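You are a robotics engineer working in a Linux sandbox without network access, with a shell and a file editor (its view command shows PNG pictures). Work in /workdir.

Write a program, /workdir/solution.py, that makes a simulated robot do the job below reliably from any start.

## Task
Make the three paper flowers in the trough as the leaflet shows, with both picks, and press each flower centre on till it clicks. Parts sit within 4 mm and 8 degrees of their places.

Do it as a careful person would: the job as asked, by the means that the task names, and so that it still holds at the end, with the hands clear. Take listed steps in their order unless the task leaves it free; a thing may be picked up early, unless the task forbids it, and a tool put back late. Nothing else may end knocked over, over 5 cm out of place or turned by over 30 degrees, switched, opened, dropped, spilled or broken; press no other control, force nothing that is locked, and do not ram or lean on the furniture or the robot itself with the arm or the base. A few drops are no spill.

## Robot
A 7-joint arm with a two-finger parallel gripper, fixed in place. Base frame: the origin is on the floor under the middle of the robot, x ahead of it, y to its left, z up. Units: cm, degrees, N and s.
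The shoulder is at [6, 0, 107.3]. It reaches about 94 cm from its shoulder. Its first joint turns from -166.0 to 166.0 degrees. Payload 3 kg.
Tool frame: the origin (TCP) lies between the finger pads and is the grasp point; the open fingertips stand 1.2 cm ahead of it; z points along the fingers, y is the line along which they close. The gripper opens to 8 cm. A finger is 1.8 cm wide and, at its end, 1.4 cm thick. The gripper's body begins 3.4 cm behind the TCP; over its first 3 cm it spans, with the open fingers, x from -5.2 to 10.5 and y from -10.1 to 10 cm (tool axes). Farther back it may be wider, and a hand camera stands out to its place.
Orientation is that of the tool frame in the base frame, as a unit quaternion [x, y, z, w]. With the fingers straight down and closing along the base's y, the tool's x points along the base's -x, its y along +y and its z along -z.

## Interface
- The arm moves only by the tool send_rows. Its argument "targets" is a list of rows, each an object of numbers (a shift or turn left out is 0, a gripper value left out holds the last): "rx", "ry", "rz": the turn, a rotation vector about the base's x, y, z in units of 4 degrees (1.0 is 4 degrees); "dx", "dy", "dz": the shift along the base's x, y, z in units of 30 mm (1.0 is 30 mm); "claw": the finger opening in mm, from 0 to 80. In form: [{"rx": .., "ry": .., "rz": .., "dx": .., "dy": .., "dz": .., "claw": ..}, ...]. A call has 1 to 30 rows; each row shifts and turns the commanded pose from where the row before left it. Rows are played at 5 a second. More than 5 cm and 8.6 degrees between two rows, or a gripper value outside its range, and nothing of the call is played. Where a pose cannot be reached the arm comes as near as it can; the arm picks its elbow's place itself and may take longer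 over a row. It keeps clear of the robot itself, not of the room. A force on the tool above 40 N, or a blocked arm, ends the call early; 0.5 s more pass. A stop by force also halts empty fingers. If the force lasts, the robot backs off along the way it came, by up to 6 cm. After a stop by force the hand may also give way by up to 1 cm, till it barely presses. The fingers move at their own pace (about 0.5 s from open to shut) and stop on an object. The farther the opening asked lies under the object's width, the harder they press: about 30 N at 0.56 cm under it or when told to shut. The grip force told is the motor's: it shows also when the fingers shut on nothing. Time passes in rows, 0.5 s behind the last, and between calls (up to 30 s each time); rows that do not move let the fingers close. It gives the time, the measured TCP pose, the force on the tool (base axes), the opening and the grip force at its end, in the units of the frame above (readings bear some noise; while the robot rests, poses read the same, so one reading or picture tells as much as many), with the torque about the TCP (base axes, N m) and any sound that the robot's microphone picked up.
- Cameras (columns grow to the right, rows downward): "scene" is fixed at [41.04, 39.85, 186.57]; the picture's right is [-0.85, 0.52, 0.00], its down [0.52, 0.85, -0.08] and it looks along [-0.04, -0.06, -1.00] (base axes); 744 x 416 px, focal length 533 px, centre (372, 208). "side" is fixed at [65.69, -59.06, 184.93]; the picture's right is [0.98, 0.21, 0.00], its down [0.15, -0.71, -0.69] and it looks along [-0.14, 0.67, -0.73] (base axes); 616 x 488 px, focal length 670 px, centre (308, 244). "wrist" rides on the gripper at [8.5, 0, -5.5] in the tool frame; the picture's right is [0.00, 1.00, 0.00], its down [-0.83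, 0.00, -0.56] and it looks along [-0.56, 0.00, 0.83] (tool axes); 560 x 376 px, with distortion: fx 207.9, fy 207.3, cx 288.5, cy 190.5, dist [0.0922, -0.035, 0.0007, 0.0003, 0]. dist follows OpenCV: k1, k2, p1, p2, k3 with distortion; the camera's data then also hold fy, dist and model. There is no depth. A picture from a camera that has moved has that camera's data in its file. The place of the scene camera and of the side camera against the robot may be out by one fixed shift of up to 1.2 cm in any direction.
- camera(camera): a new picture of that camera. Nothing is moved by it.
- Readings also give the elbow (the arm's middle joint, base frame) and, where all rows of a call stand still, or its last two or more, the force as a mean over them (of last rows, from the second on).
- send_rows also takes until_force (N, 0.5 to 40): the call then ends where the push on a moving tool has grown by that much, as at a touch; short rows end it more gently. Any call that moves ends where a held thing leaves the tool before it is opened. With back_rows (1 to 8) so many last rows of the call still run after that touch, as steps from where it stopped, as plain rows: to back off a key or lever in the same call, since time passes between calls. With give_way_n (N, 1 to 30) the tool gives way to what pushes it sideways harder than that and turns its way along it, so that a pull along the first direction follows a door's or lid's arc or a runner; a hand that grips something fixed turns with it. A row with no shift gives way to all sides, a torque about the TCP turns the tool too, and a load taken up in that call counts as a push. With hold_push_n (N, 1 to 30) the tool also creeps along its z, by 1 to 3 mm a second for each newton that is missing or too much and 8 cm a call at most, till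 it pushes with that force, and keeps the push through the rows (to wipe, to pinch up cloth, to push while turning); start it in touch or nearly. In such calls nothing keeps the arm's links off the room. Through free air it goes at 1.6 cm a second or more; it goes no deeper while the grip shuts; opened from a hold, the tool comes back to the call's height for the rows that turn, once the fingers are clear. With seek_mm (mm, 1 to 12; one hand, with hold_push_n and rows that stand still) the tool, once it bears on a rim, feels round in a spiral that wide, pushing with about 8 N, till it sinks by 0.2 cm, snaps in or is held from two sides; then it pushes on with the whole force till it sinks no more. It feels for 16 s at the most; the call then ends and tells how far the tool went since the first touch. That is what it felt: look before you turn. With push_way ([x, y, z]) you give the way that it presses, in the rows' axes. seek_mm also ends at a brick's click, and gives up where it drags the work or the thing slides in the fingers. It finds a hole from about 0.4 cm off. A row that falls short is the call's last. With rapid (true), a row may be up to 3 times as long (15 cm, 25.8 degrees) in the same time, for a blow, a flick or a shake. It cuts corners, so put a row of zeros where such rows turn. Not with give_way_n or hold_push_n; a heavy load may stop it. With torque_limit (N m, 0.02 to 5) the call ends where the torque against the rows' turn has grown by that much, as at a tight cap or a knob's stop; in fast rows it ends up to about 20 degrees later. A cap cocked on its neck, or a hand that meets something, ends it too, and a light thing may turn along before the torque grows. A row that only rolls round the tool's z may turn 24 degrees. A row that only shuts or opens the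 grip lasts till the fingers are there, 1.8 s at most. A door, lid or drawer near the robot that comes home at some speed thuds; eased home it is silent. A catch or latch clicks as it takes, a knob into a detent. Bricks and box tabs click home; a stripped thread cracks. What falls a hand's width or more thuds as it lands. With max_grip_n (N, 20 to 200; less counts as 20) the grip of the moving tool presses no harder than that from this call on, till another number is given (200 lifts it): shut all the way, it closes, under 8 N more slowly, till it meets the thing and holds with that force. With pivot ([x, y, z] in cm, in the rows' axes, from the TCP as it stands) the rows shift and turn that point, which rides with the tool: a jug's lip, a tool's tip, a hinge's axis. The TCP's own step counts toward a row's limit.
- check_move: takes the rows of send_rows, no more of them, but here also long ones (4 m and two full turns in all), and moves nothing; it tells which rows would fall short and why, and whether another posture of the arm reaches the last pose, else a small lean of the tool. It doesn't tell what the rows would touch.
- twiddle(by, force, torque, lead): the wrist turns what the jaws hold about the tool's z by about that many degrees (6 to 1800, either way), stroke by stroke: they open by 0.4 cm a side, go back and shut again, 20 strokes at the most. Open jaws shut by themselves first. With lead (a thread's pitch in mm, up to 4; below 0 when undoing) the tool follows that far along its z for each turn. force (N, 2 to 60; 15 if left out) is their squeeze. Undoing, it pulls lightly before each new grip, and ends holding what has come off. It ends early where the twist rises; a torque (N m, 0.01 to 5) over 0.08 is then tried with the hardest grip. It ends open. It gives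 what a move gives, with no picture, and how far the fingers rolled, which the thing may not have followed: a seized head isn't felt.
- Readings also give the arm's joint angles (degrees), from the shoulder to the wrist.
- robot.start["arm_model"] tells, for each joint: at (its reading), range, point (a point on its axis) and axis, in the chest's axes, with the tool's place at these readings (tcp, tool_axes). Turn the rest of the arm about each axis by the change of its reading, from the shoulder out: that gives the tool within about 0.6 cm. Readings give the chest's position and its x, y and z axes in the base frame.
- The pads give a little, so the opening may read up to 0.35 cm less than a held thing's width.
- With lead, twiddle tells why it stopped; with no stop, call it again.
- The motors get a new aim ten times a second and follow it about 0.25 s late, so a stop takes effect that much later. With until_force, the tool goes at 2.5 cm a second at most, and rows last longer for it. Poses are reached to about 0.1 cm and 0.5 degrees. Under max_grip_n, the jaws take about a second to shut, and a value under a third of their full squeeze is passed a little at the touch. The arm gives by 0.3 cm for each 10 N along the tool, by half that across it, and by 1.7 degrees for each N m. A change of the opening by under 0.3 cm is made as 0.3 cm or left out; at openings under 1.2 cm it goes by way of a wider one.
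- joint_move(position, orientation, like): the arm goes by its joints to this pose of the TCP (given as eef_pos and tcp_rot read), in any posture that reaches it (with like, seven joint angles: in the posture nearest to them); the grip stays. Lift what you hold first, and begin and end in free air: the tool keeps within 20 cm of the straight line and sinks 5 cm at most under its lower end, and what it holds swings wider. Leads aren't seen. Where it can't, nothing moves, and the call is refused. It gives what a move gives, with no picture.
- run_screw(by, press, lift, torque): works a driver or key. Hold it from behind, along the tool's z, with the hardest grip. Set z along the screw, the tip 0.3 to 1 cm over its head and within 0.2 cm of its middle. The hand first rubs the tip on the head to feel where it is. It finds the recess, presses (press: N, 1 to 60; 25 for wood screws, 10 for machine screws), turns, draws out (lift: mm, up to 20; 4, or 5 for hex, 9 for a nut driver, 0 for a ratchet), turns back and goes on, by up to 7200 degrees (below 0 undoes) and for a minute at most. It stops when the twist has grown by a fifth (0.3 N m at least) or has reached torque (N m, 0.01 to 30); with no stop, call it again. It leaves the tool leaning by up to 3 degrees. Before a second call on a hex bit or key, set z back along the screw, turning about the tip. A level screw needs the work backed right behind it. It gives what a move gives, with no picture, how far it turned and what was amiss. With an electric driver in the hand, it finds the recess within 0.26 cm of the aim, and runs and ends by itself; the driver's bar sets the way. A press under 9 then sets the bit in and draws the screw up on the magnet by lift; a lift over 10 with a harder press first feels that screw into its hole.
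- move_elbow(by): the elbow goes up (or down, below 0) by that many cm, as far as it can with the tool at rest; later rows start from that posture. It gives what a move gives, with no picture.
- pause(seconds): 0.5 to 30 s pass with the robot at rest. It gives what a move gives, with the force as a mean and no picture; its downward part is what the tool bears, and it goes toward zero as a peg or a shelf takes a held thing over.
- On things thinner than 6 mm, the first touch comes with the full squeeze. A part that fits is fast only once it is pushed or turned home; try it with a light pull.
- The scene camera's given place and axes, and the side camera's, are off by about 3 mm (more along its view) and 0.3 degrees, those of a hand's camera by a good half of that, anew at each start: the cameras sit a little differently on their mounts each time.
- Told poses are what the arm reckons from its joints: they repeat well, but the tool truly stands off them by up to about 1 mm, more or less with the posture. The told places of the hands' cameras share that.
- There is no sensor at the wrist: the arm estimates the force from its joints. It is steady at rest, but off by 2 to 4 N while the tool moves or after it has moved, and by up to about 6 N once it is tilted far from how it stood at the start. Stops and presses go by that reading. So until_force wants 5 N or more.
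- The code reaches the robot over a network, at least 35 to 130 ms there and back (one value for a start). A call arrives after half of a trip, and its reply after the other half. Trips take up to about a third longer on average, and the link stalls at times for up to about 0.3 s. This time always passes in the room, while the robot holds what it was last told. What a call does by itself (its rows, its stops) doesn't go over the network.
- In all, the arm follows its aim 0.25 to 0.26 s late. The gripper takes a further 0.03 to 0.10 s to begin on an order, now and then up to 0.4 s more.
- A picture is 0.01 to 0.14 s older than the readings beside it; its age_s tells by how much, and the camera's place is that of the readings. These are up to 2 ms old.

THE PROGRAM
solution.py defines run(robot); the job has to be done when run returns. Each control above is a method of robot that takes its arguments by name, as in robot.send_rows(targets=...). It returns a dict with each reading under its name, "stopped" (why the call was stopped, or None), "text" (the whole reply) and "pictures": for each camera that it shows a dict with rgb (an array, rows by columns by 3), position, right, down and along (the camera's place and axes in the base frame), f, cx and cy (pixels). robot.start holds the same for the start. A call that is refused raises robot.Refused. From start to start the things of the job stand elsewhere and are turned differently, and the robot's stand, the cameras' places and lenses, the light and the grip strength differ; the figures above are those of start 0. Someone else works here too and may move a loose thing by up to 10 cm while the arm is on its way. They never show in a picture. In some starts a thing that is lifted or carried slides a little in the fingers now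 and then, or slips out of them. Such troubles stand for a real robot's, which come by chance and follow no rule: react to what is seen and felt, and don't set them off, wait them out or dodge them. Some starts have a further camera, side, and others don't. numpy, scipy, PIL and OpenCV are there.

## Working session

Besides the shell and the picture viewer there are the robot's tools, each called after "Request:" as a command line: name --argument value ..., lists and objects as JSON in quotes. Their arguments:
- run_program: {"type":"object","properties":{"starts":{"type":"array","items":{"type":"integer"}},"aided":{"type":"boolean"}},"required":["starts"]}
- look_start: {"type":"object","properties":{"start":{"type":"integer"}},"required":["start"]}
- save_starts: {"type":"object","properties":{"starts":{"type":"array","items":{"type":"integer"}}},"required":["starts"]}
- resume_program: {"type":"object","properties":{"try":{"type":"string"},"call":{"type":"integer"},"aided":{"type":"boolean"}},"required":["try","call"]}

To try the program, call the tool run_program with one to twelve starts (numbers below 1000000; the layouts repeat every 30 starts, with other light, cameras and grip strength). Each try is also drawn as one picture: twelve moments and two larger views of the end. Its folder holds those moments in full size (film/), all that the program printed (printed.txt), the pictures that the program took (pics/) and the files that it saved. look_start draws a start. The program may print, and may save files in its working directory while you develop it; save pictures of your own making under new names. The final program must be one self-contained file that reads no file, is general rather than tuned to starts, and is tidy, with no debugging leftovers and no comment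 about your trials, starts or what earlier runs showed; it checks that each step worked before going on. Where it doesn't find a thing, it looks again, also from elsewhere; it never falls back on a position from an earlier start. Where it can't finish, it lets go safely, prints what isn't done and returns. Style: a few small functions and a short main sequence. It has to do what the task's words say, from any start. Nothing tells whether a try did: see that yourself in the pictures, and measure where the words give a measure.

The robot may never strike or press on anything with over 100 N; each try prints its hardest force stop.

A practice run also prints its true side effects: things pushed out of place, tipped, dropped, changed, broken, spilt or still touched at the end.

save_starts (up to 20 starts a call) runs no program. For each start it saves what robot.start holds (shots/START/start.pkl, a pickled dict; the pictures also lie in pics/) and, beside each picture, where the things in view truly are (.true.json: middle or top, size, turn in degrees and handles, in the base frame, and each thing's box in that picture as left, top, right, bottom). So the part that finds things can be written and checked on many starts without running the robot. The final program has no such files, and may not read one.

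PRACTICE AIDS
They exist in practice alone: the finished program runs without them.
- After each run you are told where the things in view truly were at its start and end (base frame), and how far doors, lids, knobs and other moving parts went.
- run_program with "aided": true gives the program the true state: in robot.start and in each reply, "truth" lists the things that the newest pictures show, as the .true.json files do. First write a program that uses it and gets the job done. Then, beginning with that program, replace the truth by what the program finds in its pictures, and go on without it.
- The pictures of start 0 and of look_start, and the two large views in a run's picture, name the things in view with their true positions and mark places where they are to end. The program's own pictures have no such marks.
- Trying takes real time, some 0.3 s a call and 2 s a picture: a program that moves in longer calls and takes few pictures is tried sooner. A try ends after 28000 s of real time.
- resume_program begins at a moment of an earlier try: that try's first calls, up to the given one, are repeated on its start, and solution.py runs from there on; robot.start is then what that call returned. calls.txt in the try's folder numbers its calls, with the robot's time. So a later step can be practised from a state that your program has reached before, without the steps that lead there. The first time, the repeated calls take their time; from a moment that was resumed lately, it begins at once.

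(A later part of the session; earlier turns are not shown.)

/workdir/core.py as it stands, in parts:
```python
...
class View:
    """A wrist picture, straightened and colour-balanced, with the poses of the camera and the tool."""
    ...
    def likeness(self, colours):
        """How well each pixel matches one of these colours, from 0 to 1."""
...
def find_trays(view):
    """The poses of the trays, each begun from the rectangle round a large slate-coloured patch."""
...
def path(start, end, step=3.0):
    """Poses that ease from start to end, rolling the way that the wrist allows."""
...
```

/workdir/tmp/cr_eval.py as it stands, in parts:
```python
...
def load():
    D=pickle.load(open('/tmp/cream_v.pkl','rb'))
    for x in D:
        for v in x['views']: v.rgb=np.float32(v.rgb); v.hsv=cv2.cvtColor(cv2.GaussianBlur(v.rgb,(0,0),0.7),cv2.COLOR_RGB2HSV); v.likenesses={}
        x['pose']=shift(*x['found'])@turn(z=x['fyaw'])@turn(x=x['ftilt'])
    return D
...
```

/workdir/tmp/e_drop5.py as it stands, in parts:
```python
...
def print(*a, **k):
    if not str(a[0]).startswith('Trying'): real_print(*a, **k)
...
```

```bash
cd /workdir && cat src/e_job.py; cat build.sh; cat src/z_dev.py
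```

```text
# ---------------------------------------------------------------- the job

def vantage(point, height, swing=0.0):
    """An upright hand at this height, with the point in the clear part of the camera's picture."""
    heading = bearing(point[:3] - SHOULDER) + swing
    position = carry(shift(*point[:2]) @ turn(z=heading), [8.5 - 0.45 * (height + 5.5 - TABLE), 0, height])
    out = position[:2] - SHOULDER[:2]
    height = max(height, min(norm(out) + 7, 100))
    reach = np.clip(norm(out), 32, 75 - 0.45 * max(height - 100, 0))
    return hand_at([*(SHOULDER[:2] + out * reach / norm(out)), height], heading)


def has_slipped(before, after):
    """Tells whether two poses of a part in the hand differ by more than a measurement does."""
    return norm((after - before)[:3, 3]) > 0.2 or norm(turn_of(after @ inv(before))) > 6


class Job:
    """What is known about the table, and the steps that change it."""

    def __init__(self, robot):
        self.robot, self.arm = robot, Arm(robot)
        self.trough, self.leaflet, self.racks = make_trough(), make_leaflet(), make_racks()
        self.rack_tray, self.peg_tray = make_tray(), make_tray()
        self.parts = make_parts(self.trough)
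        self.done = []
        self.held = self.hold = self.first_hold = self.origin = None

    # ---- keeping clear

    def obstacles(self, near, without=()):
        things = [self.trough, self.leaflet, self.racks, self.rack_tray, self.peg_tray] + self.parts
        boxes = [carry(thing.pose, thing.solid) for thing in things if thing.local is not None and thing not in without]
        pegs = carry(self.peg_tray.pose, PEGS[:0 if self.peg_tray in without else None])
        for part in self.parts:
            if part in without and part.local is not None:
                pegs = pegs[norm(pegs.mean(1) - part.pose[:3, 3], axis=1) > 0.7]
        boxes = np.vstack(boxes + [pegs, [TABLE_TOP - (0, 0, 0.9)]])
        return boxes[norm(near[:2].clip(boxes.min(1)[:, :2], boxes.max(1)[:, :2]) - near[:2], axis=1) < 25]

    def floors(self):
        """The table and the trays' floors, which the fingertips may come close to."""
        return np.array([TABLE_TOP] + [carry(tray.pose, FLOOR) for tray in (self.rack_tray, self.peg_tray)])

    def is_free(self, poses, margin):
        """Tells whether the open hand, with what it holds, keeps that far from everything in these poses."""
        body = bounds(hand_shape(8))
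        body = np.r_[body, carry(self.hold, self.held.solid)] if self.held else body
        return all(clearance(carry(pose, body), np.r_[self.obstacles(pose[:3, 3]), self.floors()]) > margin
                   for pose in poses)

    def travel(self, pose, gap=None):
        """Goes up, across above everything, and down to the pose."""
        arm = self.arm
        hang = 1.2 if self.held is None else max(self.hold[2, 3], 1.2)
        if norm((pose - arm.aim)[:2, 3]) + norm(turn_of(pose @ inv(arm.aim))) / 5 > 0.5:
            for height in OVER_ALL + hang + np.arange(0, 16, 3):
                start, end = (raised(stop, max(height - stop[2, 3], 0)) for stop in (arm.aim, pose))
                if self.is_free(path(start, end), 0.8):
                    break
            if start[2, 3] > arm.aim[2, 3] + 0.2:
                arm.go(start)
            arm.go(end, gap)
        if not np.allclose(arm.aim, pose, atol=0.01):
            arm.go(pose, gap)

    def unwind(self):
        """Over many moves the upper arm may roll toward its joints' ends. This turns it back, high over the table."""
        over = vantage(self.trough.pose[:3, 3], 115)
        with contextlib.suppress(Trouble):
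            self.travel(over)
        self.arm.swing_to(over)
        note('UNWOUND', self.arm.reply['joint angles'])

    def keep_low(self, goal):
        """Carries a part toward the goal without rising, as far as the way is free. So it has less far to fall."""
        start = end = self.arm.aim
        for pose in path(start, raised(goal, (start - goal)[2, 3]), 2):
            if strain(pose) > strain(start) + 1 or not self.is_free([raised(pose, z) for z in (0, 4, 8)], 1):
                break
            end = pose
        if norm((end - start)[:3, 3]) > 2:
            self.arm.go(end)

    def beside(self, hand):
        """A pose to one side of this one, as low as is safe: a picture from each of the two tells depth."""
        for height, y in itertools.product(range(0, 16, 2), (7, -7, 4, -4)):
            pose, over = raised(hand @ shift(y=y), height), raised(hand, height)
            if self.is_free(path(pose, over) + [pose, raised(pose, 4)], 1) and self.arm.reaches(pose):
                break
        return pose, over

    def easiest(self, hands, gap, without, limit=12.0, slack=0.0, load=(), move=None):
        """Of these poses of the hand, the one that is easiest to reach from above: (cost, pose)."""
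        best, body = (limit, None), np.array([*bounds(hand_shape(gap)), *load])
        for cost, hand in sorted(((max(strain(h), strain(raised(h, 15))), h) for h in hands), key=lambda c: c[0]):
            if cost < best[0]:
                stops = [hand] if move is None else [hand, move @ hand]
                swept = np.vstack([carry(raised(stop, z), body) for stop in stops for z in (slack, 2, 4, 7)])
                room = clearance(swept, self.obstacles(hand[:3, 3], without))
                cost += max(1.2 - room, 0) + 40 * max(0.2 - room, 0)
                if cost < best[0] and min(room, clearance(swept, self.floors())) > 0.05 and self.arm.reaches(hand):
                    best = cost, hand
        return best if best[1] is not None else (np.inf, None)

    def plan_release(self, part, hold, slack=0.0):
        """The hand's pose for letting the part go. Leaves and rings may slide the last of the way down the stem."""
        if tilt_of(hold) < (155 if part.kind == 'centre' else 120):
            return np.inf, None
        seat, plans = level(part.base.pose @ part.seat), []
        drops = {'leaves': np.arange(max(part.depth - 3.1 - hold[2, 3], 0), part.depth - 1.3, 0.7),
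                 'ring': (0.1, 0.55, 0.8)}
        for k, drop in enumerate(drops.get(part.kind, [0])):
            hands = [raised(seat, drop) @ spin @ inv(hold) for spin in part.spins()]
            cost, hand = self.easiest(hands, part.width + 0.8, (part, part.base.host and part.base),
                                      slack=slack * (part.kind != 'ring'))
            plans.append((cost + 0.5 * k, hand))
        return min(plans, key=lambda plan: plan[0])

    def plan_set_down(self, part, hold):
        """The hand's pose for putting a part on a free spot of the racks' tray, from where it is easy to take.

        A stem or a pick is laid so that a leaning hand can take it. The others are set as upright as can be.
        """
        def error(lean):
            tilt = tilt_of(hand_at((0, 0, 0), 0, lean) @ hold)
            return abs(tilt - 90) if laid else max(tilt - 10, 0)

        laid = part.base is self.trough
        lean = min(range(-43, 23), key=lambda lean: error(lean) + 0.1 * abs(lean))
        corners = np.vstack([*carry(hold, np.vstack(part.pieces)), hand_shape(0)[0]])
        height = 0.7 - carry(hand_at((0, 0, 0), 0, lean), corners)[:, 2].min()
        spots = carry(self.racks.pose, [(x, y, height) for x in (-6, 0, 6) for y in (5, 10)])
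        hands = [hand_at(spot, heading, lean) for spot in spots for heading in range(0, 360, 24)]
        if laid:
            hands = [hand for hand in hands if strain(hand_at(hand[:3, 3], bearing((hand @ hold)[:3, 2]), -43)) < 3]
        cost, hand = self.easiest(hands, part.width + 0.8, (part,), load=carry(hold, part.solid))
        return cost + 10 + 0.2 * min(max(error(lean) - 10, 0), 30), hand

    def plan_grasp(self, part):
        """The hand's pose in the part's frame with which both taking and placing it are easiest: (cost, pose)."""
        best, slack = (35.0, None), 0.5 * (tilt_of(part.pose) > 50)
        for extra, hands in part.grasps():
            cost, hand = self.easiest(hands, part.width + 0.8, (part,), min(best[0] - extra - 0.3, 16), slack)
            if hand is not None:
                placing = self.plan_release(part, inv(hand) @ part.pose)[0]
                if placing == np.inf and part.kind in WHEN_LYING:
                    placing = self.plan_set_down(part, inv(hand) @ part.pose)[0]
                best = min(best, (extra + cost + placing, hand), key=lambda plan: plan[0])
        note('plan', part, best)
        return (np.inf, None) if best[1] is None else (best[0], inv(part.pose) @ best[1])

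    # ---- finding things

    def look_at(self, point, height, swing=0.0):
        if abs(self.arm.reply['joint angles'][2]) > 65 and not self.held:
            self.unwind()
        poses = [vantage(point, z, swing) for z in range(height, 126, 2)]
        free = (pose for pose in poses if self.is_free([pose, raised(pose, 4), raised(pose, 8)], 1))
        self.travel(next(free, poses[-1]), None if self.held else 8)
        return self.arm.look()

    def mask(self, view, things):
        """The pixels that these things cover, as far as it is known where they are."""
        covered = [view.silhouette(thing.solid, thing.pose) for thing in things if thing.local is not None]
        return grown(np.any(covered + [view.hidden], axis=0), 1)

    def read_table(self, view):
        """Finds both trays and the trough in one picture; tells whether all are there."""
        trays = sorted(find_trays(view), key=lambda pose: -max(self.rack_match(view, pose)[0], 0))
        if len(trays) != 2:
            return False
        for tray, pose in zip((self.rack_tray, self.peg_tray), trays):
            tray.put(pose)
            tray.home = pose[:3, 3]
        middle, trays = (trays[0] + trays[1])[:3, 3] / 2, [(self.rack_tray.pieces, pose) for pose in trays]
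        ignore = np.any([view.silhouette(*tray) for tray in trays], axis=0)
        rests = [shift(z=TABLE) @ turn(z=angle) for angle in range(0, 360, 15)]
        score, pose = find(view, self.trough, rests, middle, 25, FLAT, ignore)
        if score < 0.12:
            return False
        self.trough.put(pose)
        note('table', self, view)
        return True

    def rack_match(self, view, tray):
        return max((slide(view, self.racks, tray @ turn(z=angle), 1) for angle in (0, 180)), key=lambda match: match[0])

    def survey(self):
        """Looks over the table, which lies under the scene camera, from high up."""
        scene = self.robot.start['pictures']['scene']
        middle = np.array(scene['position']) + np.multiply(scene['along'], scene['position'][2] - TABLE)
        for reach, swing, height in (38, 0, 113), (38, 0, 122), (48, 0, 120), (40, 15, 120), (40, -15, 120):
            heading = bearing(middle - SHOULDER) + swing
            pose = hand_at(carry(shift(*SHOULDER[:2]) @ turn(z=heading), (reach, 0, height)), heading)
            self.arm.swing_to(pose)
            self.arm.go(pose, 8)
            error, share = mount_error(self.arm.look(), self.arm.gap)
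            self.arm.mount_error += error * (share > 0.5)
            if self.read_table(self.arm.look()):
                self.find_leaflet()
                return self.find_trough()
        raise Trouble('the trays and the trough were not all found')

    def find_leaflet(self):
        """It stands behind the trays, and the hand has to keep clear of it."""
        middle = (self.rack_tray.pose + self.peg_tray.pose)[:3, 3] / 2
        away = bearing(middle - SHOULDER)
        point = middle + carry(turn(z=away), (20, 0, 0))
        rests = [shift(z=TABLE) @ turn(z=away - angle) @ turn(x=59.3) for angle in range(50, 131, 8)]
        for height, swing in (104, 0), (106, -30), (106, 30), (112, 0):
            view = self.look_at(point, height, swing)
            ignore = self.mask(view, [self.trough, self.racks])
            score, pose = find(view, self.leaflet, rests, point, 30, FLAT, ignore)
            note('leaflet', self, view, score, pose)
            if score > 0.45:
                return self.leaflet.put(pose)
        raise Trouble('the leaflet was not found')

    def find_trough(self):
        """Looks at the trough from close by. Once its holes are filled, it is taken to face the same way as before."""
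        trough = self.trough
        for height, swing in (97, 0), (104, 0), (100, 35), (100, -35):
            view = self.look_at(trough.pose[:3, 3], height, swing)
            angles = range(-60, 61, 12) if self.done else range(0, 360, 15)
            rests = [placed_at(trough.pose @ turn(z=angle), [0, 0, TABLE]) for angle in angles]
            rough = find(view, trough, rests, trough.pose[:3, 3], 18, FLAT, self.mask(view, [self.leaflet]))[1]
            fits = [fit(trough, pose @ shift(x) @ turn(z=flip), [view], FLAT) for pose in (trough.pose, rough)
                    for x in (-1, 0, 1) for flip in ((0,) if self.done else (0, 180)) if pose is not None]
            score, pose = max(((merit(view, trough, *result), result[0]) for result in fits), key=lambda m: m[0])
            note('trough', self, view, score, pose)
            if score > 0.25 - 0.008 * len(self.done):
                return trough.put(level(pose))
        raise Trouble('the trough was not found')

    def find_in_racks(self, swing):
        """Sees which picks and stems stand where in the racks."""
        view = self.look_at(self.rack_tray.pose[:3, 3], 101, swing)
        trays = [pose for pose in find_trays(view) if norm((pose - self.rack_tray.pose)[:3, 3]) < 20]
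        pose, share = fit(self.racks, self.rack_match(view, (trays + [self.rack_tray.pose])[0])[1], [view], FLAT)
        note('racks', self, view, share, pose)
        if share < 0.5:
            raise Trouble('the racks were not found')
        self.racks.put(level(pose))
        self.rack_tray.put(level(pose))
        for part in self.loose(*self.racks.places):
            matches = [slide(view, part, self.racks.pose @ place, 0.2) for place in self.racks.places[part.kind]]
            k = np.argmax([score for score, _ in matches])
            note('found', part, view, matches[k][0], matches[k][1])
            part.put(self.racks.pose @ self.racks.places[part.kind][k] if matches[k][0] > 0.12 else None)
        return view

    def find_on_pegs(self, swing):
        """Sees where the leaves and the petal rings are."""
        view = self.look_at(self.peg_tray.pose[:3, 3], 98, swing)
        for pose in find_trays(view):
            if norm((pose - self.peg_tray.pose)[:3, 3]) < 20:
                self.peg_tray.put(pose)
        ignore = ~view.silhouette(self.peg_tray.pieces, raised(self.peg_tray.pose, 0.5))
        ignore = ~grown(~ignore, 4) | self.mask(view, [self.trough] + self.done)
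        pegs = carry(self.peg_tray.pose, PEGS.mean(1))
        for part in self.loose('leaves', 'ring'):
            rests = [shift(z=PEG_TOP) @ turn(z=angle) for angle in range(0, 360 // part.turns, 12)]
            score, pose = find(view, part, rests, self.peg_tray.pose[:3, 3], 22, FLAT, ignore)
< truncated lines 265-605 >
...0.4), until_force=6):
            if start[2, 3] - arm.pose[2, 3] < min(way - 0.4, gap + 0.7):
                arm.go(start, step=1)
                part.offset = next(part.offsets)
                raise Trouble(f'the {part.name} did not go in')
            arm.play([raised(arm.aim, 0.2)])
        part.put(part.base.pose @ part.seat, part.base)
        self.let_go(part)

    def thread(self, ring, touch):
        """Eases a ring over its stem's tip. If it meets the tip, it swivels toward it in the light grip."""
        hold = self.hold
        for depth in 0.2, 0.45:
            self.arm.go(raised(touch, -depth), step=0.4)
            self.see_held(self.arm.look())
            if has_slipped(hold, self.hold):
                ring.offset -= np.clip(turn_of(self.hold @ inv(hold))[1] / 100, -0.1, 0.1)
                raise Trouble(f'the {ring.name} did not go on')

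    def set_down(self, part):
        """Puts the part on a free spot, to take it anew."""
        hand = self.plan_set_down(part, self.hold)[1]
        if hand is None:
            raise Trouble(f'no room to place the {part.name}')
        self.keep_low(hand)
        self.travel(raised(hand, 2))
        self.arm.play(path(self.arm.aim, hand, 0.3), until_force=6)
        part.put(self.arm.pose @ self.hold)
        self.let_go(part)

    def let_go(self, part):
        """Opens the jaws and lifts the hand. A petal or a leaf may cling to a pad, so they open wide where they can."""
        arm, self.held = self.arm, None
        arm.jaws(part.width + 0.8)
        for gap in part.width + np.array((2.4, 1.6) if part.kind in ('leaves', 'ring') else ()):
            if self.easiest([arm.aim], gap, (part, part.base), 99, 0.25)[1] is not None:
                arm.jaws(gap)
                break
        arm.go(raised(arm.aim, 3), step=1)

    def press_home(self, part):
        """Presses a centre on with the shut fingertips. In a grip it would slide, and they would meet the petals."""
        arm, top = self.arm, carry(part.pose, (0, 0, part.size[2] + 1.5))
        hands = [hand_at(top, heading, lean) for heading in range(0, 360, 15) for lean in (0, 10)]
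        hand = self.easiest(hands, 0, (part, part.base))[1]
        if hand is None:
            raise Trouble(f'no room to press the {part.name}')
        self.travel(raised(hand, 2))
        arm.go(raised(hand, 2), 0)
        arm.settle(hand)
        while not arm.clicked and arm.reply['contact_force'][2] < 33 and hand[2, 3] - arm.pose[2, 3] < 1:
            arm.play([raised(arm.aim, -0.3)])
        arm.play(path(arm.aim, raised(hand, 2), 0.5))
        if not arm.clicked:
            raise Trouble(f'the {part.name} did not click')

    def measure(self, part, enough=0.35):
        """Looks at a part that has been set, and notes how far it is turned; gives its height over its seat."""
        results, above = [], 2.5 if part.base is self.trough else -9
        for swing in 0, 40, -40:
            view = self.look_at(part.pose[:3, 3], 93, swing)
            self.see_base(part, [view])
            if part.kind == 'leaves':
                view = view.hiding(view.silhouette(part.base.pieces[1:], part.base.pose))
            seat, spins = part.base.pose @ part.seat, (0, 12, -12, 24, -24) if part.turns else (0,)
            poses = [seat @ shift(z=z) @ turn(z=spin) for spin in spins for z in np.arange(0, part.depth, 0.6)]
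            pose, share = best_fit(part, poses, [view], (0.05, 0.05, 0.2, 2, 2, 6), 0.6, above=above)
            note('check', part, view, share, pose)
            if share > enough + 0.1 * (swing == 0):
                height = (pose - seat)[2, 3]
                results.append((share + 0.15 * (height < 0.3), pose, seat, height))
                if height < 0.3:
                    break
        if not results:
            return np.inf
        _, pose, seat, height = max(results, key=lambda result: result[0])
        period = 360 / (part.turns or 1e9)
        part.angle = (bearing((inv(seat) @ pose)[:2, 0]) + period / 2) % period - period / 2
        part.put(pose if height > 0.3 else level(seat) @ turn(z=part.angle), part.base)
        return height

    def flower_angle(self, stem):
        """How far a flower is turned as a whole. Its large ring shows how it has turned since the last look."""
        leaves, large, small = [part for part in self.done if part.base is stem]
        before = large.angle
        self.measure(large)
        for part in leaves, small:
            part.angle += large.angle - before
        return (max(leaves.angle, large.angle, small.angle) + min(leaves.angle, large.angle, small.angle)) / 2

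    def turn_back(self, part, angle):
        """Turns a part on its seat. Leaves are turned by their stem, which is loose in the trough."""
        handle = part.base if part.kind == 'leaves' else part
        hands = [level(handle.pose) @ spin @ handle.grip @ hand_at((0, 0, 0.25 * (part.kind == 'centre')), side)
                 for spin in handle.spins() for side in (90, -90)]
        hand = self.easiest(hands, handle.width + 0.8, (part, part.base))[1]
        if hand is None:
            raise Trouble(f'no room to turn the {part.name}')
        self.grip(handle, inv(level(handle.pose)) @ hand)
        axis = shift(*carry(handle.pose, (0, 0, handle.grip[2, 3])))
        self.arm.play([axis @ turn(z=a) @ inv(axis) @ self.arm.aim for a in np.linspace(0, angle, 8)])
        self.let_go(handle)

    def check(self, part):
        """Sees that the part sits in its place, and straightens it. Pressing a centre on may turn its flower."""
        for _ in range(4):
            height = 0 if part.kind == 'centre' else self.measure(part)
            if height == np.inf:
                part.put(None)
                raise Trouble(f'the {part.name} is not in its place')
            if height > 0.3:
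                raise Trouble(f'the {part.name} is not down')
            angle = self.flower_angle(part.base) if part.kind == 'centre' else part.angle
            note('sits', part.name, round(height, 2), round(angle, 1))
            if abs(angle) < {'pick': 90, 'ring': 4, 'centre': 3.5}.get(part.kind, 2.5):
                return
            with contextlib.suppress(Trouble):
                self.turn_back(part, -angle)
        print(f'Not done well: the {part.name} may be turned')

    def recover(self, part):
        """Before a new attempt: keeps the part if it is seen in the hand, or clinging to a pad, and lifts the hand."""
        arm = self.arm
        try:
            if part.taken and part.local is None and not self.held:
                self.held = part
                arm.jaws(part.width + 0.1)
                self.see_held(arm.look())
                self.close_on(part)
            if self.held:
                self.see_held(arm.look())
        except Trouble:
            self.let_go(part)
        if arm.stuck and abs(arm.reply['joint angles'][2]) > 45:
            self.unwind()
        arm.stuck = False
        arm.go(raised(arm.aim, max(OVER_ALL + 4 - arm.aim[2, 3], 0)), step=1.5)

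    def is_set(self, part):
        """Tells whether the part is taken to be down on its seat. A centre must have clicked."""
        return self.arm.clicked if part.kind == 'centre' else part.host and (part.local - part.seat)[2, 3] <= 0.3

    def fetch(self, part):
        """Takes the part into the hand, or else makes room for that; tells whether it is held."""
        if part.kind == 'ring' and 55 < tilt_of(part.pose) < 110 and self.tip_over(part):
            return False
        cost, grasp = self.plan_grasp(part)
        if cost > 10 + 25 * part.taken and self.draw_tray(part, cost - 4):
            return False
        if grasp is not None and part.misses < 2:
            part.misses += part.taken
            self.take(part, grasp)
        elif grasp is not None or not self.push_leaflet(part):
            self.drag(part)
        part.misses = 0
        return self.held is not None

    def fix(self, part):
        """Puts the held part in its place, or else sets it down for a better grip; tells whether it is in place."""
        release = self.plan_release(part, self.hold, 0.25)[1]
        if release is None:
            self.set_down(part)
            return False
        self.put_in(part, release)
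        if part.kind == 'centre' and not self.arm.clicked:
            self.press_home(part)
        return True

    def mount(self, part):
        """One step of the leaflet."""
        self.arm.clicked = False
        for attempt in range(13):
            try:
                if attempt:
                    self.recover(part)
                if not (self.held or part.host):
                    self.search(part, at_home=attempt % 3 < 2 and not part.taken)
                if self.is_set(part) or (self.held or self.fetch(part)) and self.fix(part):
                    self.check(part)
                    break
            except Trouble as trouble:
                print(f'Trying again: {trouble}')
                note('TROUBLE', trouble)
        else:
            raise Trouble(f'the {part.name} could not be set')
        self.done.append(part)
        if part.base is self.trough:
            marks = self.trough.marks
            marks.pop(np.argmin([norm(mark.mean(0)[:2] - part.seat[:2, 3]) for mark in marks]))

    def withdraw(self):
        """Takes a held part back to where it came from, and lifts the hand clear."""
        if self.held:
            self.travel(raised(self.origin, 4))
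            self.arm.play(path(self.arm.aim, self.origin, 0.5), until_force=6)
            self.let_go(self.held)
        self.arm.go(raised(self.arm.aim, max(102 - self.arm.aim[2, 3], 0)))


def run(robot):
    job = Job(robot)
    try:
        job.survey()
        for part in job.parts:
            job.mount(part)
    except Exception as trouble:
        note('CRASH', __import__('traceback').format_exc())
        print(f'Not done ({trouble}):', ', '.join(part.name for part in job.parts if part not in job.done))
    try:
        job.withdraw()
    except Exception as trouble:
        print(f'The hand may not be clear: {trouble}')
#!/bin/bash
cd /workdir
cat src/a_geometry.py src/b_things.py src/c_vision.py src/d_arm.py src/e_job.py > core.py
if [ "$1" = final ]; then grep -v '^ *note(' core.py > solution.py; else cat core.py src/z_dev.py > solution.py; fi
printf '\n\ndef note(*a): pass\n' >> core.py
python3 -m py_compile solution.py && wc -l solution.py


# ---- development only
import time, pickle
np.set_printoptions(suppress=True, linewidth=200, precision=2)
CAP = 400
LOG = open('log.txt', 'w'); STATE = dict(n=0, calls=0, pics=0, job=None, truth=[])
def say(*a): print(*a, file=LOG, flush=True)
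def brief(p): return 'None' if p is None else f'{p[:3, 3]} yaw {bearing(p[:3, 0]):.1f} tilt {tilt_of(p):.1f}'
def picture(name, view, items, crop=True):
    im = cv2.resize(np.uint8((view.rgb * 200).clip(0, 255))[..., ::-1], None, fx=2, fy=2, interpolation=cv2.INTER_CUBIC).copy()
    for thing, pose in items:
        if pose is None: continue
        for pcs in [thing.pieces] + ([thing.marks] if thing.marks else []):
            for u in view.project(outline(view, pcs, pose, -9)[0]) * 2 + .5: cv2.circle(im, (int(round(u[0])), int(round(u[1]))), 0, (0, 0, 255), -1)
    cv2.imwrite(f"d{STATE['pics']:03d}_{name}.jpg", im, [cv2.IMWRITE_JPEG_QUALITY, 88])
def truth_of(thing, pose):
    key = {'ring': 'petal', 'leaves': 'leaf', 'racks': 'zz'}.get(thing.name.split()[-1], thing.name.split()[-1])
    if pose is None: return ''
    mid = carry(pose, thing.middle)
    c = [t for t in STATE['truth'] if key in t['name']]
    if not c: return ''
    t = min(c, key=lambda t: norm(np.array(t['centre']) - mid))
    if norm(np.array(t['centre']) - mid) > 3: return ''
    k = 360 / thing.turns if thing.turns else 1e-6
    return f"| err {mid - t['centre']} yaw {(bearing(pose[:3, 0]) - t['yaw'] + k / 2) % k - k / 2:.1f} true tilt {t['tilt']}"
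def note(what, *a):
    if what == 'rows':
        arm, n, gap, opt = a; r = arm.reply
        extra = [l[:110] for l in r['text'].split('\n') if not l.startswith(('clock', 'eef', 'tcp', 'contact', 'torque', 'finger_gap', 'gripper_f', 'joint', 'elbow', 'chest', 'mean'))]
        say(f"    #{STATE['calls']} t{r['clock']:.0f} n{n} {arm.pose[:3, 3]} h{heading_of(arm.pose):.0f} j{r['joint angles'][2]:.0f} e{(arm.pose - arm.aim)[:3, 3]} F{r['contact_force']} gap {r['finger_gap']} {r['gripper_force']}", *extra, *[r['joint angles']] * any('reach' in e for e in extra))
    elif what == 'look': pass
    elif what == 'tray':
        if a[0] < .7: say('tray', f'{a[0]:.2f}', brief(a[1]))
    elif what == 'plan': say(f"#{STATE['calls']} PLAN", a[0].name, f'{a[1][0]:.2f}', None if a[1][1] is None else f'heading {heading_of(a[1][1]):.0f} lean {180 - tilt_of(a[1][1]):.0f}')
    elif what == 'table':
        j, v = a; T = [j.trough, j.rack_tray, j.peg_tray]
        picture('table', v, [(t, t.pose) for t in T]); say('table', *[brief(t.pose) for t in T], j.arm.mount_error)
    elif what in ('trough', 'racks', 'leaflet'):
        j, v, s, p = a; t = getattr(j, what); say(f" p{STATE['pics']}", what, f'{s:.2f}', brief(p), truth_of(t, p))
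        if what != 'racks' or s < .6: picture(what, v, [(t, p)])
    elif what in ('found', 'close', 'base', 'stem', 'check'):
        t, v, s, p = a; say(f" p{STATE['pics']}", what, t.name, f'{s:.2f}', brief(p), truth_of(t, p))
        j = STATE['job']
        if what in ('base', 'stem'): picture('place', v.hiding(v.hidden & False), [(t, p)] + ([(j.trough, j.trough.pose)] if what == 'stem' else []) + ([(j.held, v.tool @ j.hold)] if j.held else []))
        elif what != 'found' or t.kind == 'centre': picture(what + '_' + t.name.replace(' ', '_'), v, [(t, p)])
    elif what == 'rest': say(f" p{STATE['pics']}", 'rest', a[0].name, f'{a[1]:.2f}', a[2][:3, 3], 'change', (a[2] - a[3])[:3, 3], truth_of(a[0], STATE['job'].arm.pose @ a[2]))
    elif what == 'held':
        t, v, s, h, old = a; say(f" p{STATE['pics']}", 'held', t.name, f'{s:.2f}', h[:3, 3], 'change', (h - old)[:3, 3], turn_of(h @ inv(old)), truth_of(t, v.tool @ h))
        picture('held', v, [(t, v.tool @ h)])
    else: say(what, *a)
class Spy:
    def __init__(s, robot): s.r, s.start, s.Refused = robot, robot.start, robot.Refused
    def __getattr__(s, name):
        def call(**k):
            if STATE['pics'] > CAP and name == 'camera': raise s.Refused('too many pictures')
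            r = getattr(s.r, name)(**k); STATE['calls'] += 1; STATE['pics'] += name == 'camera'
            if r.get('truth'): STATE['truth'] = r['truth']
            return r
        return call
real_run, real_init = run, Job.__init__
def init(s, robot): real_init(s, robot); STATE['job'] = s
Job.__init__ = init
def run(robot):
    t = time.process_time()
    real_run(Spy(robot))
    print('calls', STATE['calls'], 'pics', STATE['pics'], 'cpu', round(time.process_time() - t), 'done', len(STATE['job'].done))
```

```bash
cd /workdir && cat off.py; cat runs/066_start194/pics/008_wrist.json; ls shots | wc -l; ls runs | wc -l
```

```text
from core import *
import json, glob, re
np.set_printoptions(suppress=True, precision=2, linewidth=200)
def vecs(l): return [np.array(v.split(), float) for v in re.findall(r'\[([^\]]*)\]', l) if ',' not in v]
class Run:
    def __init__(s, name):
        s.d = 'runs/' + name; s.L = open(s.d + '/log.txt').read().split('\n')
        s.calls = [int(l.split()[0]) for l in open(s.d + '/calls.txt') if 'camera' in l]
        s.err = [vecs(l)[-1] for l in s.L if l.startswith('table')][0]
        s.gaps = [(int(m.group(1)), float(m.group(2))) for m in (re.match(r' +#(\d+) .* gap ([\d.]+)', l) for l in s.L) if m]
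        s.whites = []; s.files = sorted(glob.glob(s.d + '/pics/*_wrist.png'), key=lambda f: int(f.split('/')[-1].split('_')[0]))
        for n in range(1, 8): s.whites.append(s.view(n).white)
    def view(s, n):
        c = s.calls[n - 1]; f = s.files[n][:-4]
        j = json.load(open(f + '.json')); j['rgb'] = cv2.imread(f + '.png')[..., ::-1]
        gap = ([8] + [g for k, g in s.gaps if k < c])[-1]
        return View(j, gap, s.err, s.whites)
    def lines(s, pat):
        for i, l in enumerate(s.L):
            m = re.match(r' p(\d+) (' + pat + r') (\d\.\d\d) \[(.*?)\] yaw (\S+) tilt (\S+)', l)
            if m: g = m.groups(); yield i, int(g[0]), g[1], float(g[-4]), np.array(g[-3].split(), float), float(g[-2]), float(g[-1])
def runs(*pats): return [Run(d[5:]) for p in pats for d in sorted(glob.glob(f'runs/{p}*')) if len(glob.glob(d + '/pics/*_wrist.png')) > 20]
{"position": [24.53, 22.89, 127.41], "right": [-0.7753, 0.6316, -0.0001], "down": [0.5233, 0.6425, 0.5598], "along": [0.3536, 0.434, -0.8287], "f": 207.9, "cx": 288.5, "cy": 190.5, "fy": 207.3, "dist": [0.0922, -0.035, 0.0007, 0.0003, 0], "model": "radial", "age_s": 0.049}30
274
```

```bash
cd /workdir && cat > tmp/s194.py <<'E'
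import sys; sys.path.insert(0,'.')
from core import *
import json, glob
np.set_printoptions(suppress=True, precision=3, linewidth=200)
whites=[]
ims=[]
for f in sorted(glob.glob('runs/066_start194/pics/*_wrist.png'))[1:]:
    j=json.load(open(f[:-4]+'.json')); j['rgb']=cv2.imread(f)[...,::-1]
    v=View(j,8,np.zeros(3),whites); whites.append(v.white)
    print(f, v.white, len(find_trays(v)))
    ims.append(np.hstack([j['rgb'][...,::-1], np.uint8((v.rgb*200).clip(0,255))[...,::-1], np.uint8(np.dstack([v.likeness(['slate'])*255]*3))]))
cv2.imwrite('tmp/v.png', np.vstack([ims[1],ims[3]]))
v=View(j,8,np.zeros(3),whites)
E
python3 tmp/s194.py
```

```text
runs/066_start194/pics/003_wrist.png [205.951 190.43  176.147] 2
runs/066_start194/pics/004_wrist.png [221.471 206.032 192.648] 1
runs/066_start194/pics/008_wrist.png [225.964 210.369 196.896] 0
runs/066_start194/pics/009_wrist.png [224.335 208.789 195.335] 0
runs/066_start194/pics/012_wrist.png [223.618 208.15  194.796] 1
runs/066_start194/pics/013_wrist.png [212.327 197.614 184.91 ] 0
runs/066_start194/pics/017_wrist.png [225.166 209.191 194.139] 1
runs/066_start194/pics/018_wrist.png [202.438 188.005 174.596] 1
runs/066_start194/pics/021_wrist.png [224.927 209.348 195.613] 1
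runs/066_start194/pics/022_wrist.png [235.636 219.328 204.99 ] 1
```

View /workdir/tmp/v.png

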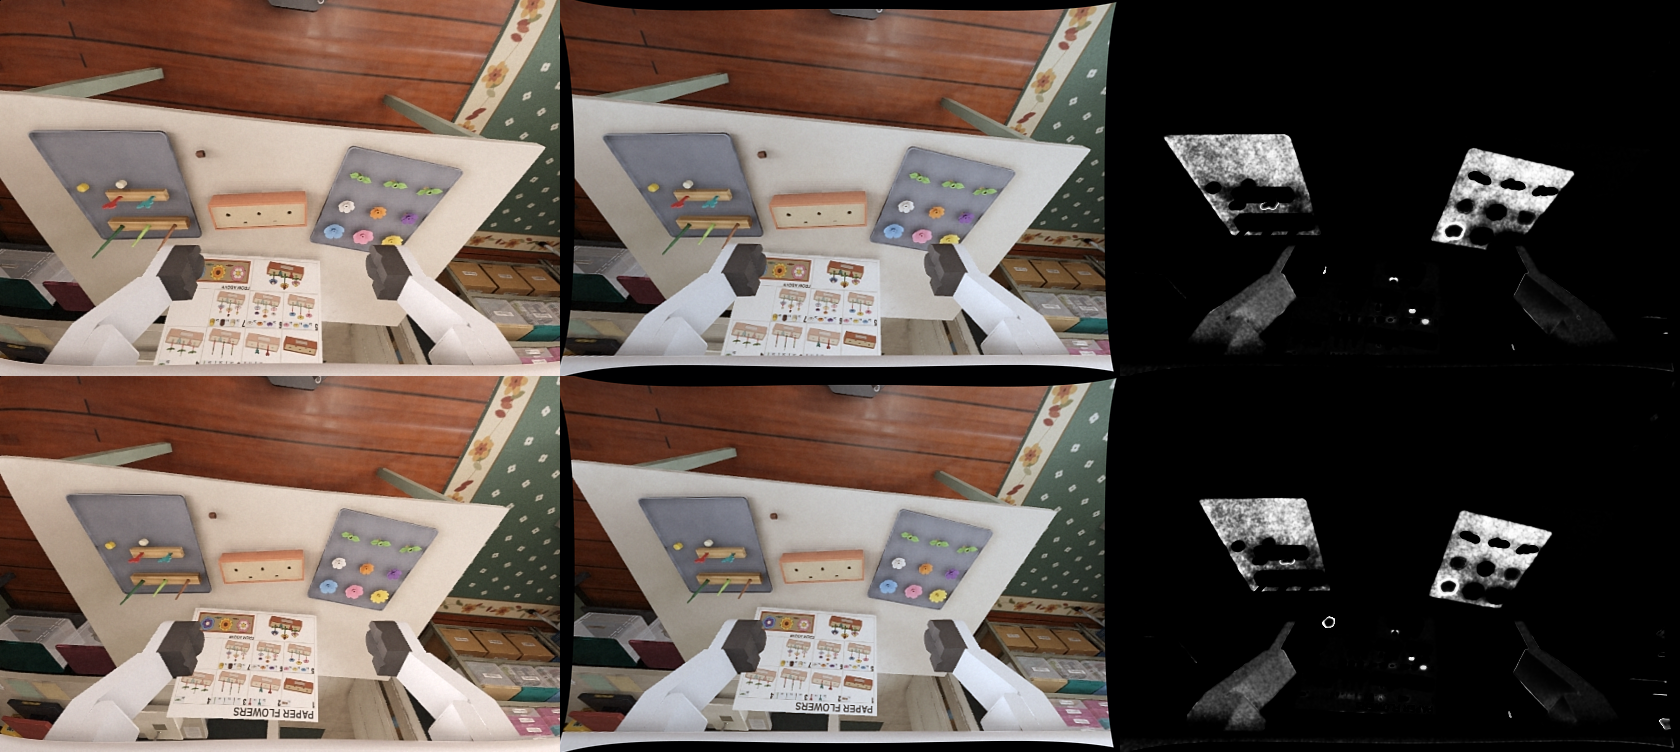

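```bash
cd /workdir && cat > tmp/s194b.py <<'E'
import sys; sys.path.insert(0,'.')
from core import *
import json, glob
np.set_printoptions(suppress=True, precision=3, linewidth=200)
def load(f):
    j=json.load(open(f[:-4]+'.json')); j['rgb']=cv2.imread(f)[...,::-1]; return j
whites=[]
for f in sorted(glob.glob('runs/066_start194/pics/*_wrist.png'))[1:5]:
    j=load(f)
    v=View(j,8,np.zeros(3),whites); whites.append(v.white)
    if '009' in f or '004' in f:
        print(f, v.white/v.white[1])
        pts = {'table':(280,150),'table2':(280,175),'table3':(60,230 if '009' in f else 130),'table4':(480,170),'tray':(130,150),'tray2':(150,200),'tray3':(400,150),'finger':(140,320), 'leaflet':(200,335)}
        for k,(u,w) in pts.items():
            p=v.rgb[w-3:w+4,u-3:u+4].reshape(-1,3).mean(0)
            print(k,p, p/p[1], cv2.cvtColor(np.float32([[p]]),cv2.COLOR_RGB2HSV)[0,0])
E
python3 tmp/s194b.py; sed -n 262,420p src/e_job.py
```

```text
runs/066_start194/pics/004_wrist.png [1.075 1.    0.935]
table [0.983 0.972 0.966] [1.011 1.    0.994] [22.381  0.017  0.983]
table2 [0.971 0.953 0.937] [1.018 1.    0.983] [28.919  0.035  0.971]
table3 [0.827 0.807 0.794] [1.024 1.    0.984] [24.033  0.04   0.827]
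table4 [1.026 1.034 1.042] [0.992 1.    1.008] [210.664   0.016   1.042]
tray [0.601 0.611 0.667] [0.983 1.    1.091] [230.551   0.099   0.667]
tray2 [0.529 0.642 0.579] [0.823 1.    0.901] [146.575   0.177   0.642]
tray3 [0.974 0.969 0.961] [1.005 1.    0.992] [35.656  0.013  0.974]
finger [0.927 0.951 0.997] [0.975 1.    1.048] [219.374   0.07    0.997]
leaflet [0.877 0.812 0.746] [1.08  1.    0.918] [30.412  0.15   0.877]
runs/066_start194/pics/009_wrist.png [1.074 1.    0.936]
table [0.979 0.964 0.95 ] [1.016 1.    0.986] [28.445  0.029  0.979]
table2 [0.826 0.641 0.554] [1.288 1.    0.864] [19.239  0.33   0.826]
table3 [0.114 0.077 0.06 ] [1.483 1.    0.772] [19.231  0.479  0.114]
table4 [0.278 0.331 0.278] [0.842 1.    0.84 ] [119.317   0.16    0.331]
tray [0.55  0.552 0.605] [0.995 1.    1.096] [237.159   0.092   0.605]
tray2 [0.642 0.513 0.358] [1.252 1.    0.698] [32.696  0.442  0.642]
tray3 [0.698 0.712 0.771] [0.98  1.    1.083] [228.375   0.095   0.771]
finger [0.946 0.969 1.021] [0.976 1.    1.053] [221.336   0.073   1.021]
leaflet [0.837 0.822 0.795] [1.018 1.    0.967] [39.126  0.05   0.837]
        for part in self.loose('leaves', 'ring'):
            rests = [shift(z=PEG_TOP) @ turn(z=angle) for angle in range(0, 360 // part.turns, 12)]
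            score, pose = find(view, part, rests, self.peg_tray.pose[:3, 3], 22, FLAT, ignore)
            note('found', part, view, score, pose)
            on_peg = score > 0.3 and norm(pegs - pose[:3, 3], axis=1).min() < 1.5
            part.put(level(pose) if on_peg else None)
            ignore |= self.mask(view, [part]) if part.kind == 'leaves' else False

    def two_views(self, part, point, height, masked):
        """Pictures of a point from two sides. After a search in vain for the part, other sides are chosen."""
        views = [self.look_at(point, height, swing + (0, 30, -15)[part.searches % 3]) for swing in (-35, 35)]
        return [view.hiding(self.mask(view, masked)) for view in views]

    def find_astray(self, part, point, masked):
        """Looks for a part that stands or lies free near this point, from above and then from close by."""
        views = self.two_views(part, point, 95, masked)
        for other in [part] if part.kind in ('leaves', 'ring') else {part, *self.loose('centre')}:
            score, pose = locate(other, views, point, 22)
            note('found', other, views[0], score, pose)
            if score > (0.1 if other is part else 0.3):
                other.put(pose)
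        if part.local is not None:
            self.confirm(part, self.two_views(part, carry(part.pose, part.middle), 83, masked))

    def confirm(self, part, views):
        """Keeps the part's pose, and tells which way up it is, only if these close pictures show it clearly."""
        pose, rests, (tilt, favour, enough, clear) = part.pose, [part.pose, part.pose @ turn(180)], (10, 0, 0.5, 0.15)
        if part.kind == 'centre':
            closer = locate(part, views, carry(pose, part.middle), 3)[1]
            pose = pose if closer is None else closer
            rests, (tilt, favour, enough, clear) = sum(part.rests(), []), (1, 0.12, 0.61, 0.25)
        middle, ease = carry(pose, part.middle), 0.02 * min(part.searches, 4)
        poses = [shift(*(middle - carry(rest, part.middle))) @ rest for rest in rests] + [pose]
        pose, share = best_fit(part, poses, views, (0.5, 0.5, 0.5, tilt, tilt, 10), 1, favour, frame=shift(*middle))
        note('close', part, views[-1], share, pose)
        part.put(None)
        if share > enough - ease and max(merit(view, part, pose, share) for view in views) > clear - ease:
            self.put_loose(part, pose)

    def put_loose(self, part, pose):
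        """Takes a measured pose. Nearly upright counts as upright about the grip, and nothing lies under a floor."""
        if tilt_of(pose) < 8:
            pose = placed_at(level(pose), carry(pose, part.grip[:3, 3]) - level(pose)[:3, :3] @ part.grip[:3, 3])
        part.put(raised(pose, max(self.sunk(part, pose), 0)), part.host)

    def sunk(self, part, pose):
        """How far the part's lowest point lies under the table or the tray's floor."""
        points = carry(pose, np.vstack(part.pieces))
        low = points[points[:, 2].argmin()]
        return (TRAY_FLOOR if self.rack_tray.holds(low) or self.peg_tray.holds(low) else TABLE) - low[2]

    def loose(self, *kinds):
        return [part for part in self.parts if part.kind in (kinds or [part.kind]) and part not in self.done]

    def find_in_flowers(self, part):
        """Looks for a lost part on the petals and the stems' tips, and in its own place; tells whether it is there."""
        seat = part.base.pose @ part.seat
        if part.base.host:
            near = carry(part.base.pose, (0, 0, part.base.size[2] - 2.5))
            alike = [other for other in self.done if other.colours == part.colours]
            score, pose = locate(part, self.two_views(part, near, 93, alike + [self.leaflet]), near, 10, caught=True)
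            note('caught', part.name, round(score, 2), pose is not None and (carry(pose, part.middle), tilt_of(pose)))
            if score > 0.35 and norm((pose - seat)[:3, 3]) > 0.45:
                part.put(pose)
                return True
        part.put(seat, part.base)
        if self.measure(part, 0.5) == np.inf:
            part.put(None)
        return part.local is not None

    def search(self, part, at_home):
        """Looks for the part where the kit keeps it; failing that, all over the table and in the flowers."""
        start = self.rack_tray.pose[:3, 3] if part.last_place is None else part.last_place
        part.put(None)
        if part.taken and start[2] > TABLE + 6 and self.find_in_flowers(part):
            return
        for swing in 0, 35:
            part.put(None)
            self.find_on_pegs(swing) if part.kind in ('leaves', 'ring') else self.find_in_racks(swing)
            if part.kind == 'centre' or not at_home:
                break
            if part.local is not None:
                return
        part.put(None)
        racks, trough, pegs = (thing.pose[:3, 3] for thing in (self.racks, self.trough, self.peg_tray))
        points = [(racks + trough) / 2, trough, (pegs + trough) / 2, pegs]
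        points += list(carry(self.racks.pose, [(x, y, 0) for x in (-11, 11) for y in (-15, 9)]))
        twins = [other for other in self.parts if other.name == part.name and other is not part]
        masked = [self.leaflet] + self.done + twins
        for more in [self.trough, self.racks], []:
            for point in sorted([start] + points, key=lambda point: norm(point - start)):
                self.find_astray(part, point, masked + more)
                if part.local is not None:
                    return
            if part.taken and self.find_in_flowers(part):
                return
        part.searches += 1
        raise Trouble(f'the {part.name} was not found')

    # ---- taking and placing

    def grip(self, part, grasp):
        """Looks at the part from the side and from just above, goes down to it and closes the jaws."""
        arm, views, lying = self.arm, [], tilt_of(part.pose) > 50
        hand, above = raised(part.pose @ grasp, 4), -9 if lying else {'pick': 2.5, 'stem': 5.2}.get(part.kind, -9)
        aside, over = self.beside(hand)
        self.travel(aside, part.width + 0.8 + 1.5 * (part.kind in ('stem', 'leaves')))
        for stops in (), (over, hand):
            for stop in stops:
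                arm.go(stop)
            views.append(arm.look())
            pose, share = fit_resting(part, part.pose, views, (0.4, 0.4, 0.2 if stops else 0.01, 1, 1, 5), above=above)
            note('close', part, views[-1], share, pose)
            if share < 0.35 or seen_share(views[-1], part, pose, above) < 0.25:
                raise Trouble(f'the {part.name} is no longer where it was')
            self.put_loose(part, pose)
        hand = part.pose @ grasp
        arm.go(raised(hand, 2), part.width + 0.8)
        arm.go(raised(hand, 0.5 * lying), step=1, until_force=12)
        arm.settle(raised(hand, 0.5 * lying))
        if lying:
            arm.play(path(arm.aim, hand, 0.08), until_force=5)
        self.close_on(part)

    def close_on(self, part):
        """A hard grip would crack a ring, so the jaws close a little farther each time, until its petals are felt."""
        arm, gap = self.arm, part.width - 0.02
        if part.kind != 'ring':
            return arm.jaws(part.width - 1.2, 30 if part.kind == 'centre' else 20)
        for k in range(22):
            arm.jaws(gap)
            force = arm.reply['gripper_force']
            arm.jaws(max(arm.gap, gap - 0.18))
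            if force + arm.reply['gripper_force'] > 1.4 - 10 * min(part.width - arm.gap, 0.06):
                return
            gap = np.clip(arm.gap - 0.02, gap - 0.03, gap - 0.005)
            arm.jaws(part.width + 0.5 + 0.11 * (k % 4))
        raise Trouble(f'the {part.name} was not felt')

    def draw_tray(self, part, limit):
        """Draws the part's tray a little from its place, by the rim, if that brings the grasp's cost under limit."""
        tray = min(self.rack_tray, self.peg_tray, key=lambda tray: norm((tray.pose - part.pose)[:3, 3]))
        arm, start = self.arm, tray.pose
        riders = {thing: thing.pose for thing in [tray, self.racks] + self.loose() if thing.local is not None
                  and not thing.host and tray.holds(thing.pose[:3, 3])}
        hands = [start @ spin @ hand_at((x, 15.2, 1.75), heading)
                 for spin in tray.spins() for x in (0, -7, 7) for heading in (0, 180)]
        hand = self.easiest(hands, 2.2, [tray])[1]
        for angle in (180, 140, -140, 90, -90) if hand is not None else ():
            place = tray.home + carry(turn(z=bearing(tray.home - SHOULDER) + angle), (3.8, 0, 0))
            move = shift(*(place - start[:3, 3])[:2])
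            for thing, pose in riders.items():
                thing.put(move @ pose)
            room = clearance(carry(raised(tray.pose, 0.5), tray.solid), self.obstacles(place, riders))
            note('draw', angle, round(room, 1))
            if room > 0.3 and self.easiest([move @ hand], 2.2, riders)[0] < 12 and self.plan_grasp(part)[0] < limit:
                self.travel(raised(hand, 1), 2.2)
                arm.play(path(arm.aim, raised(hand, -0.3), 0.1), until_force=5)
                arm.play([raised(arm.aim, 0.1)])
```

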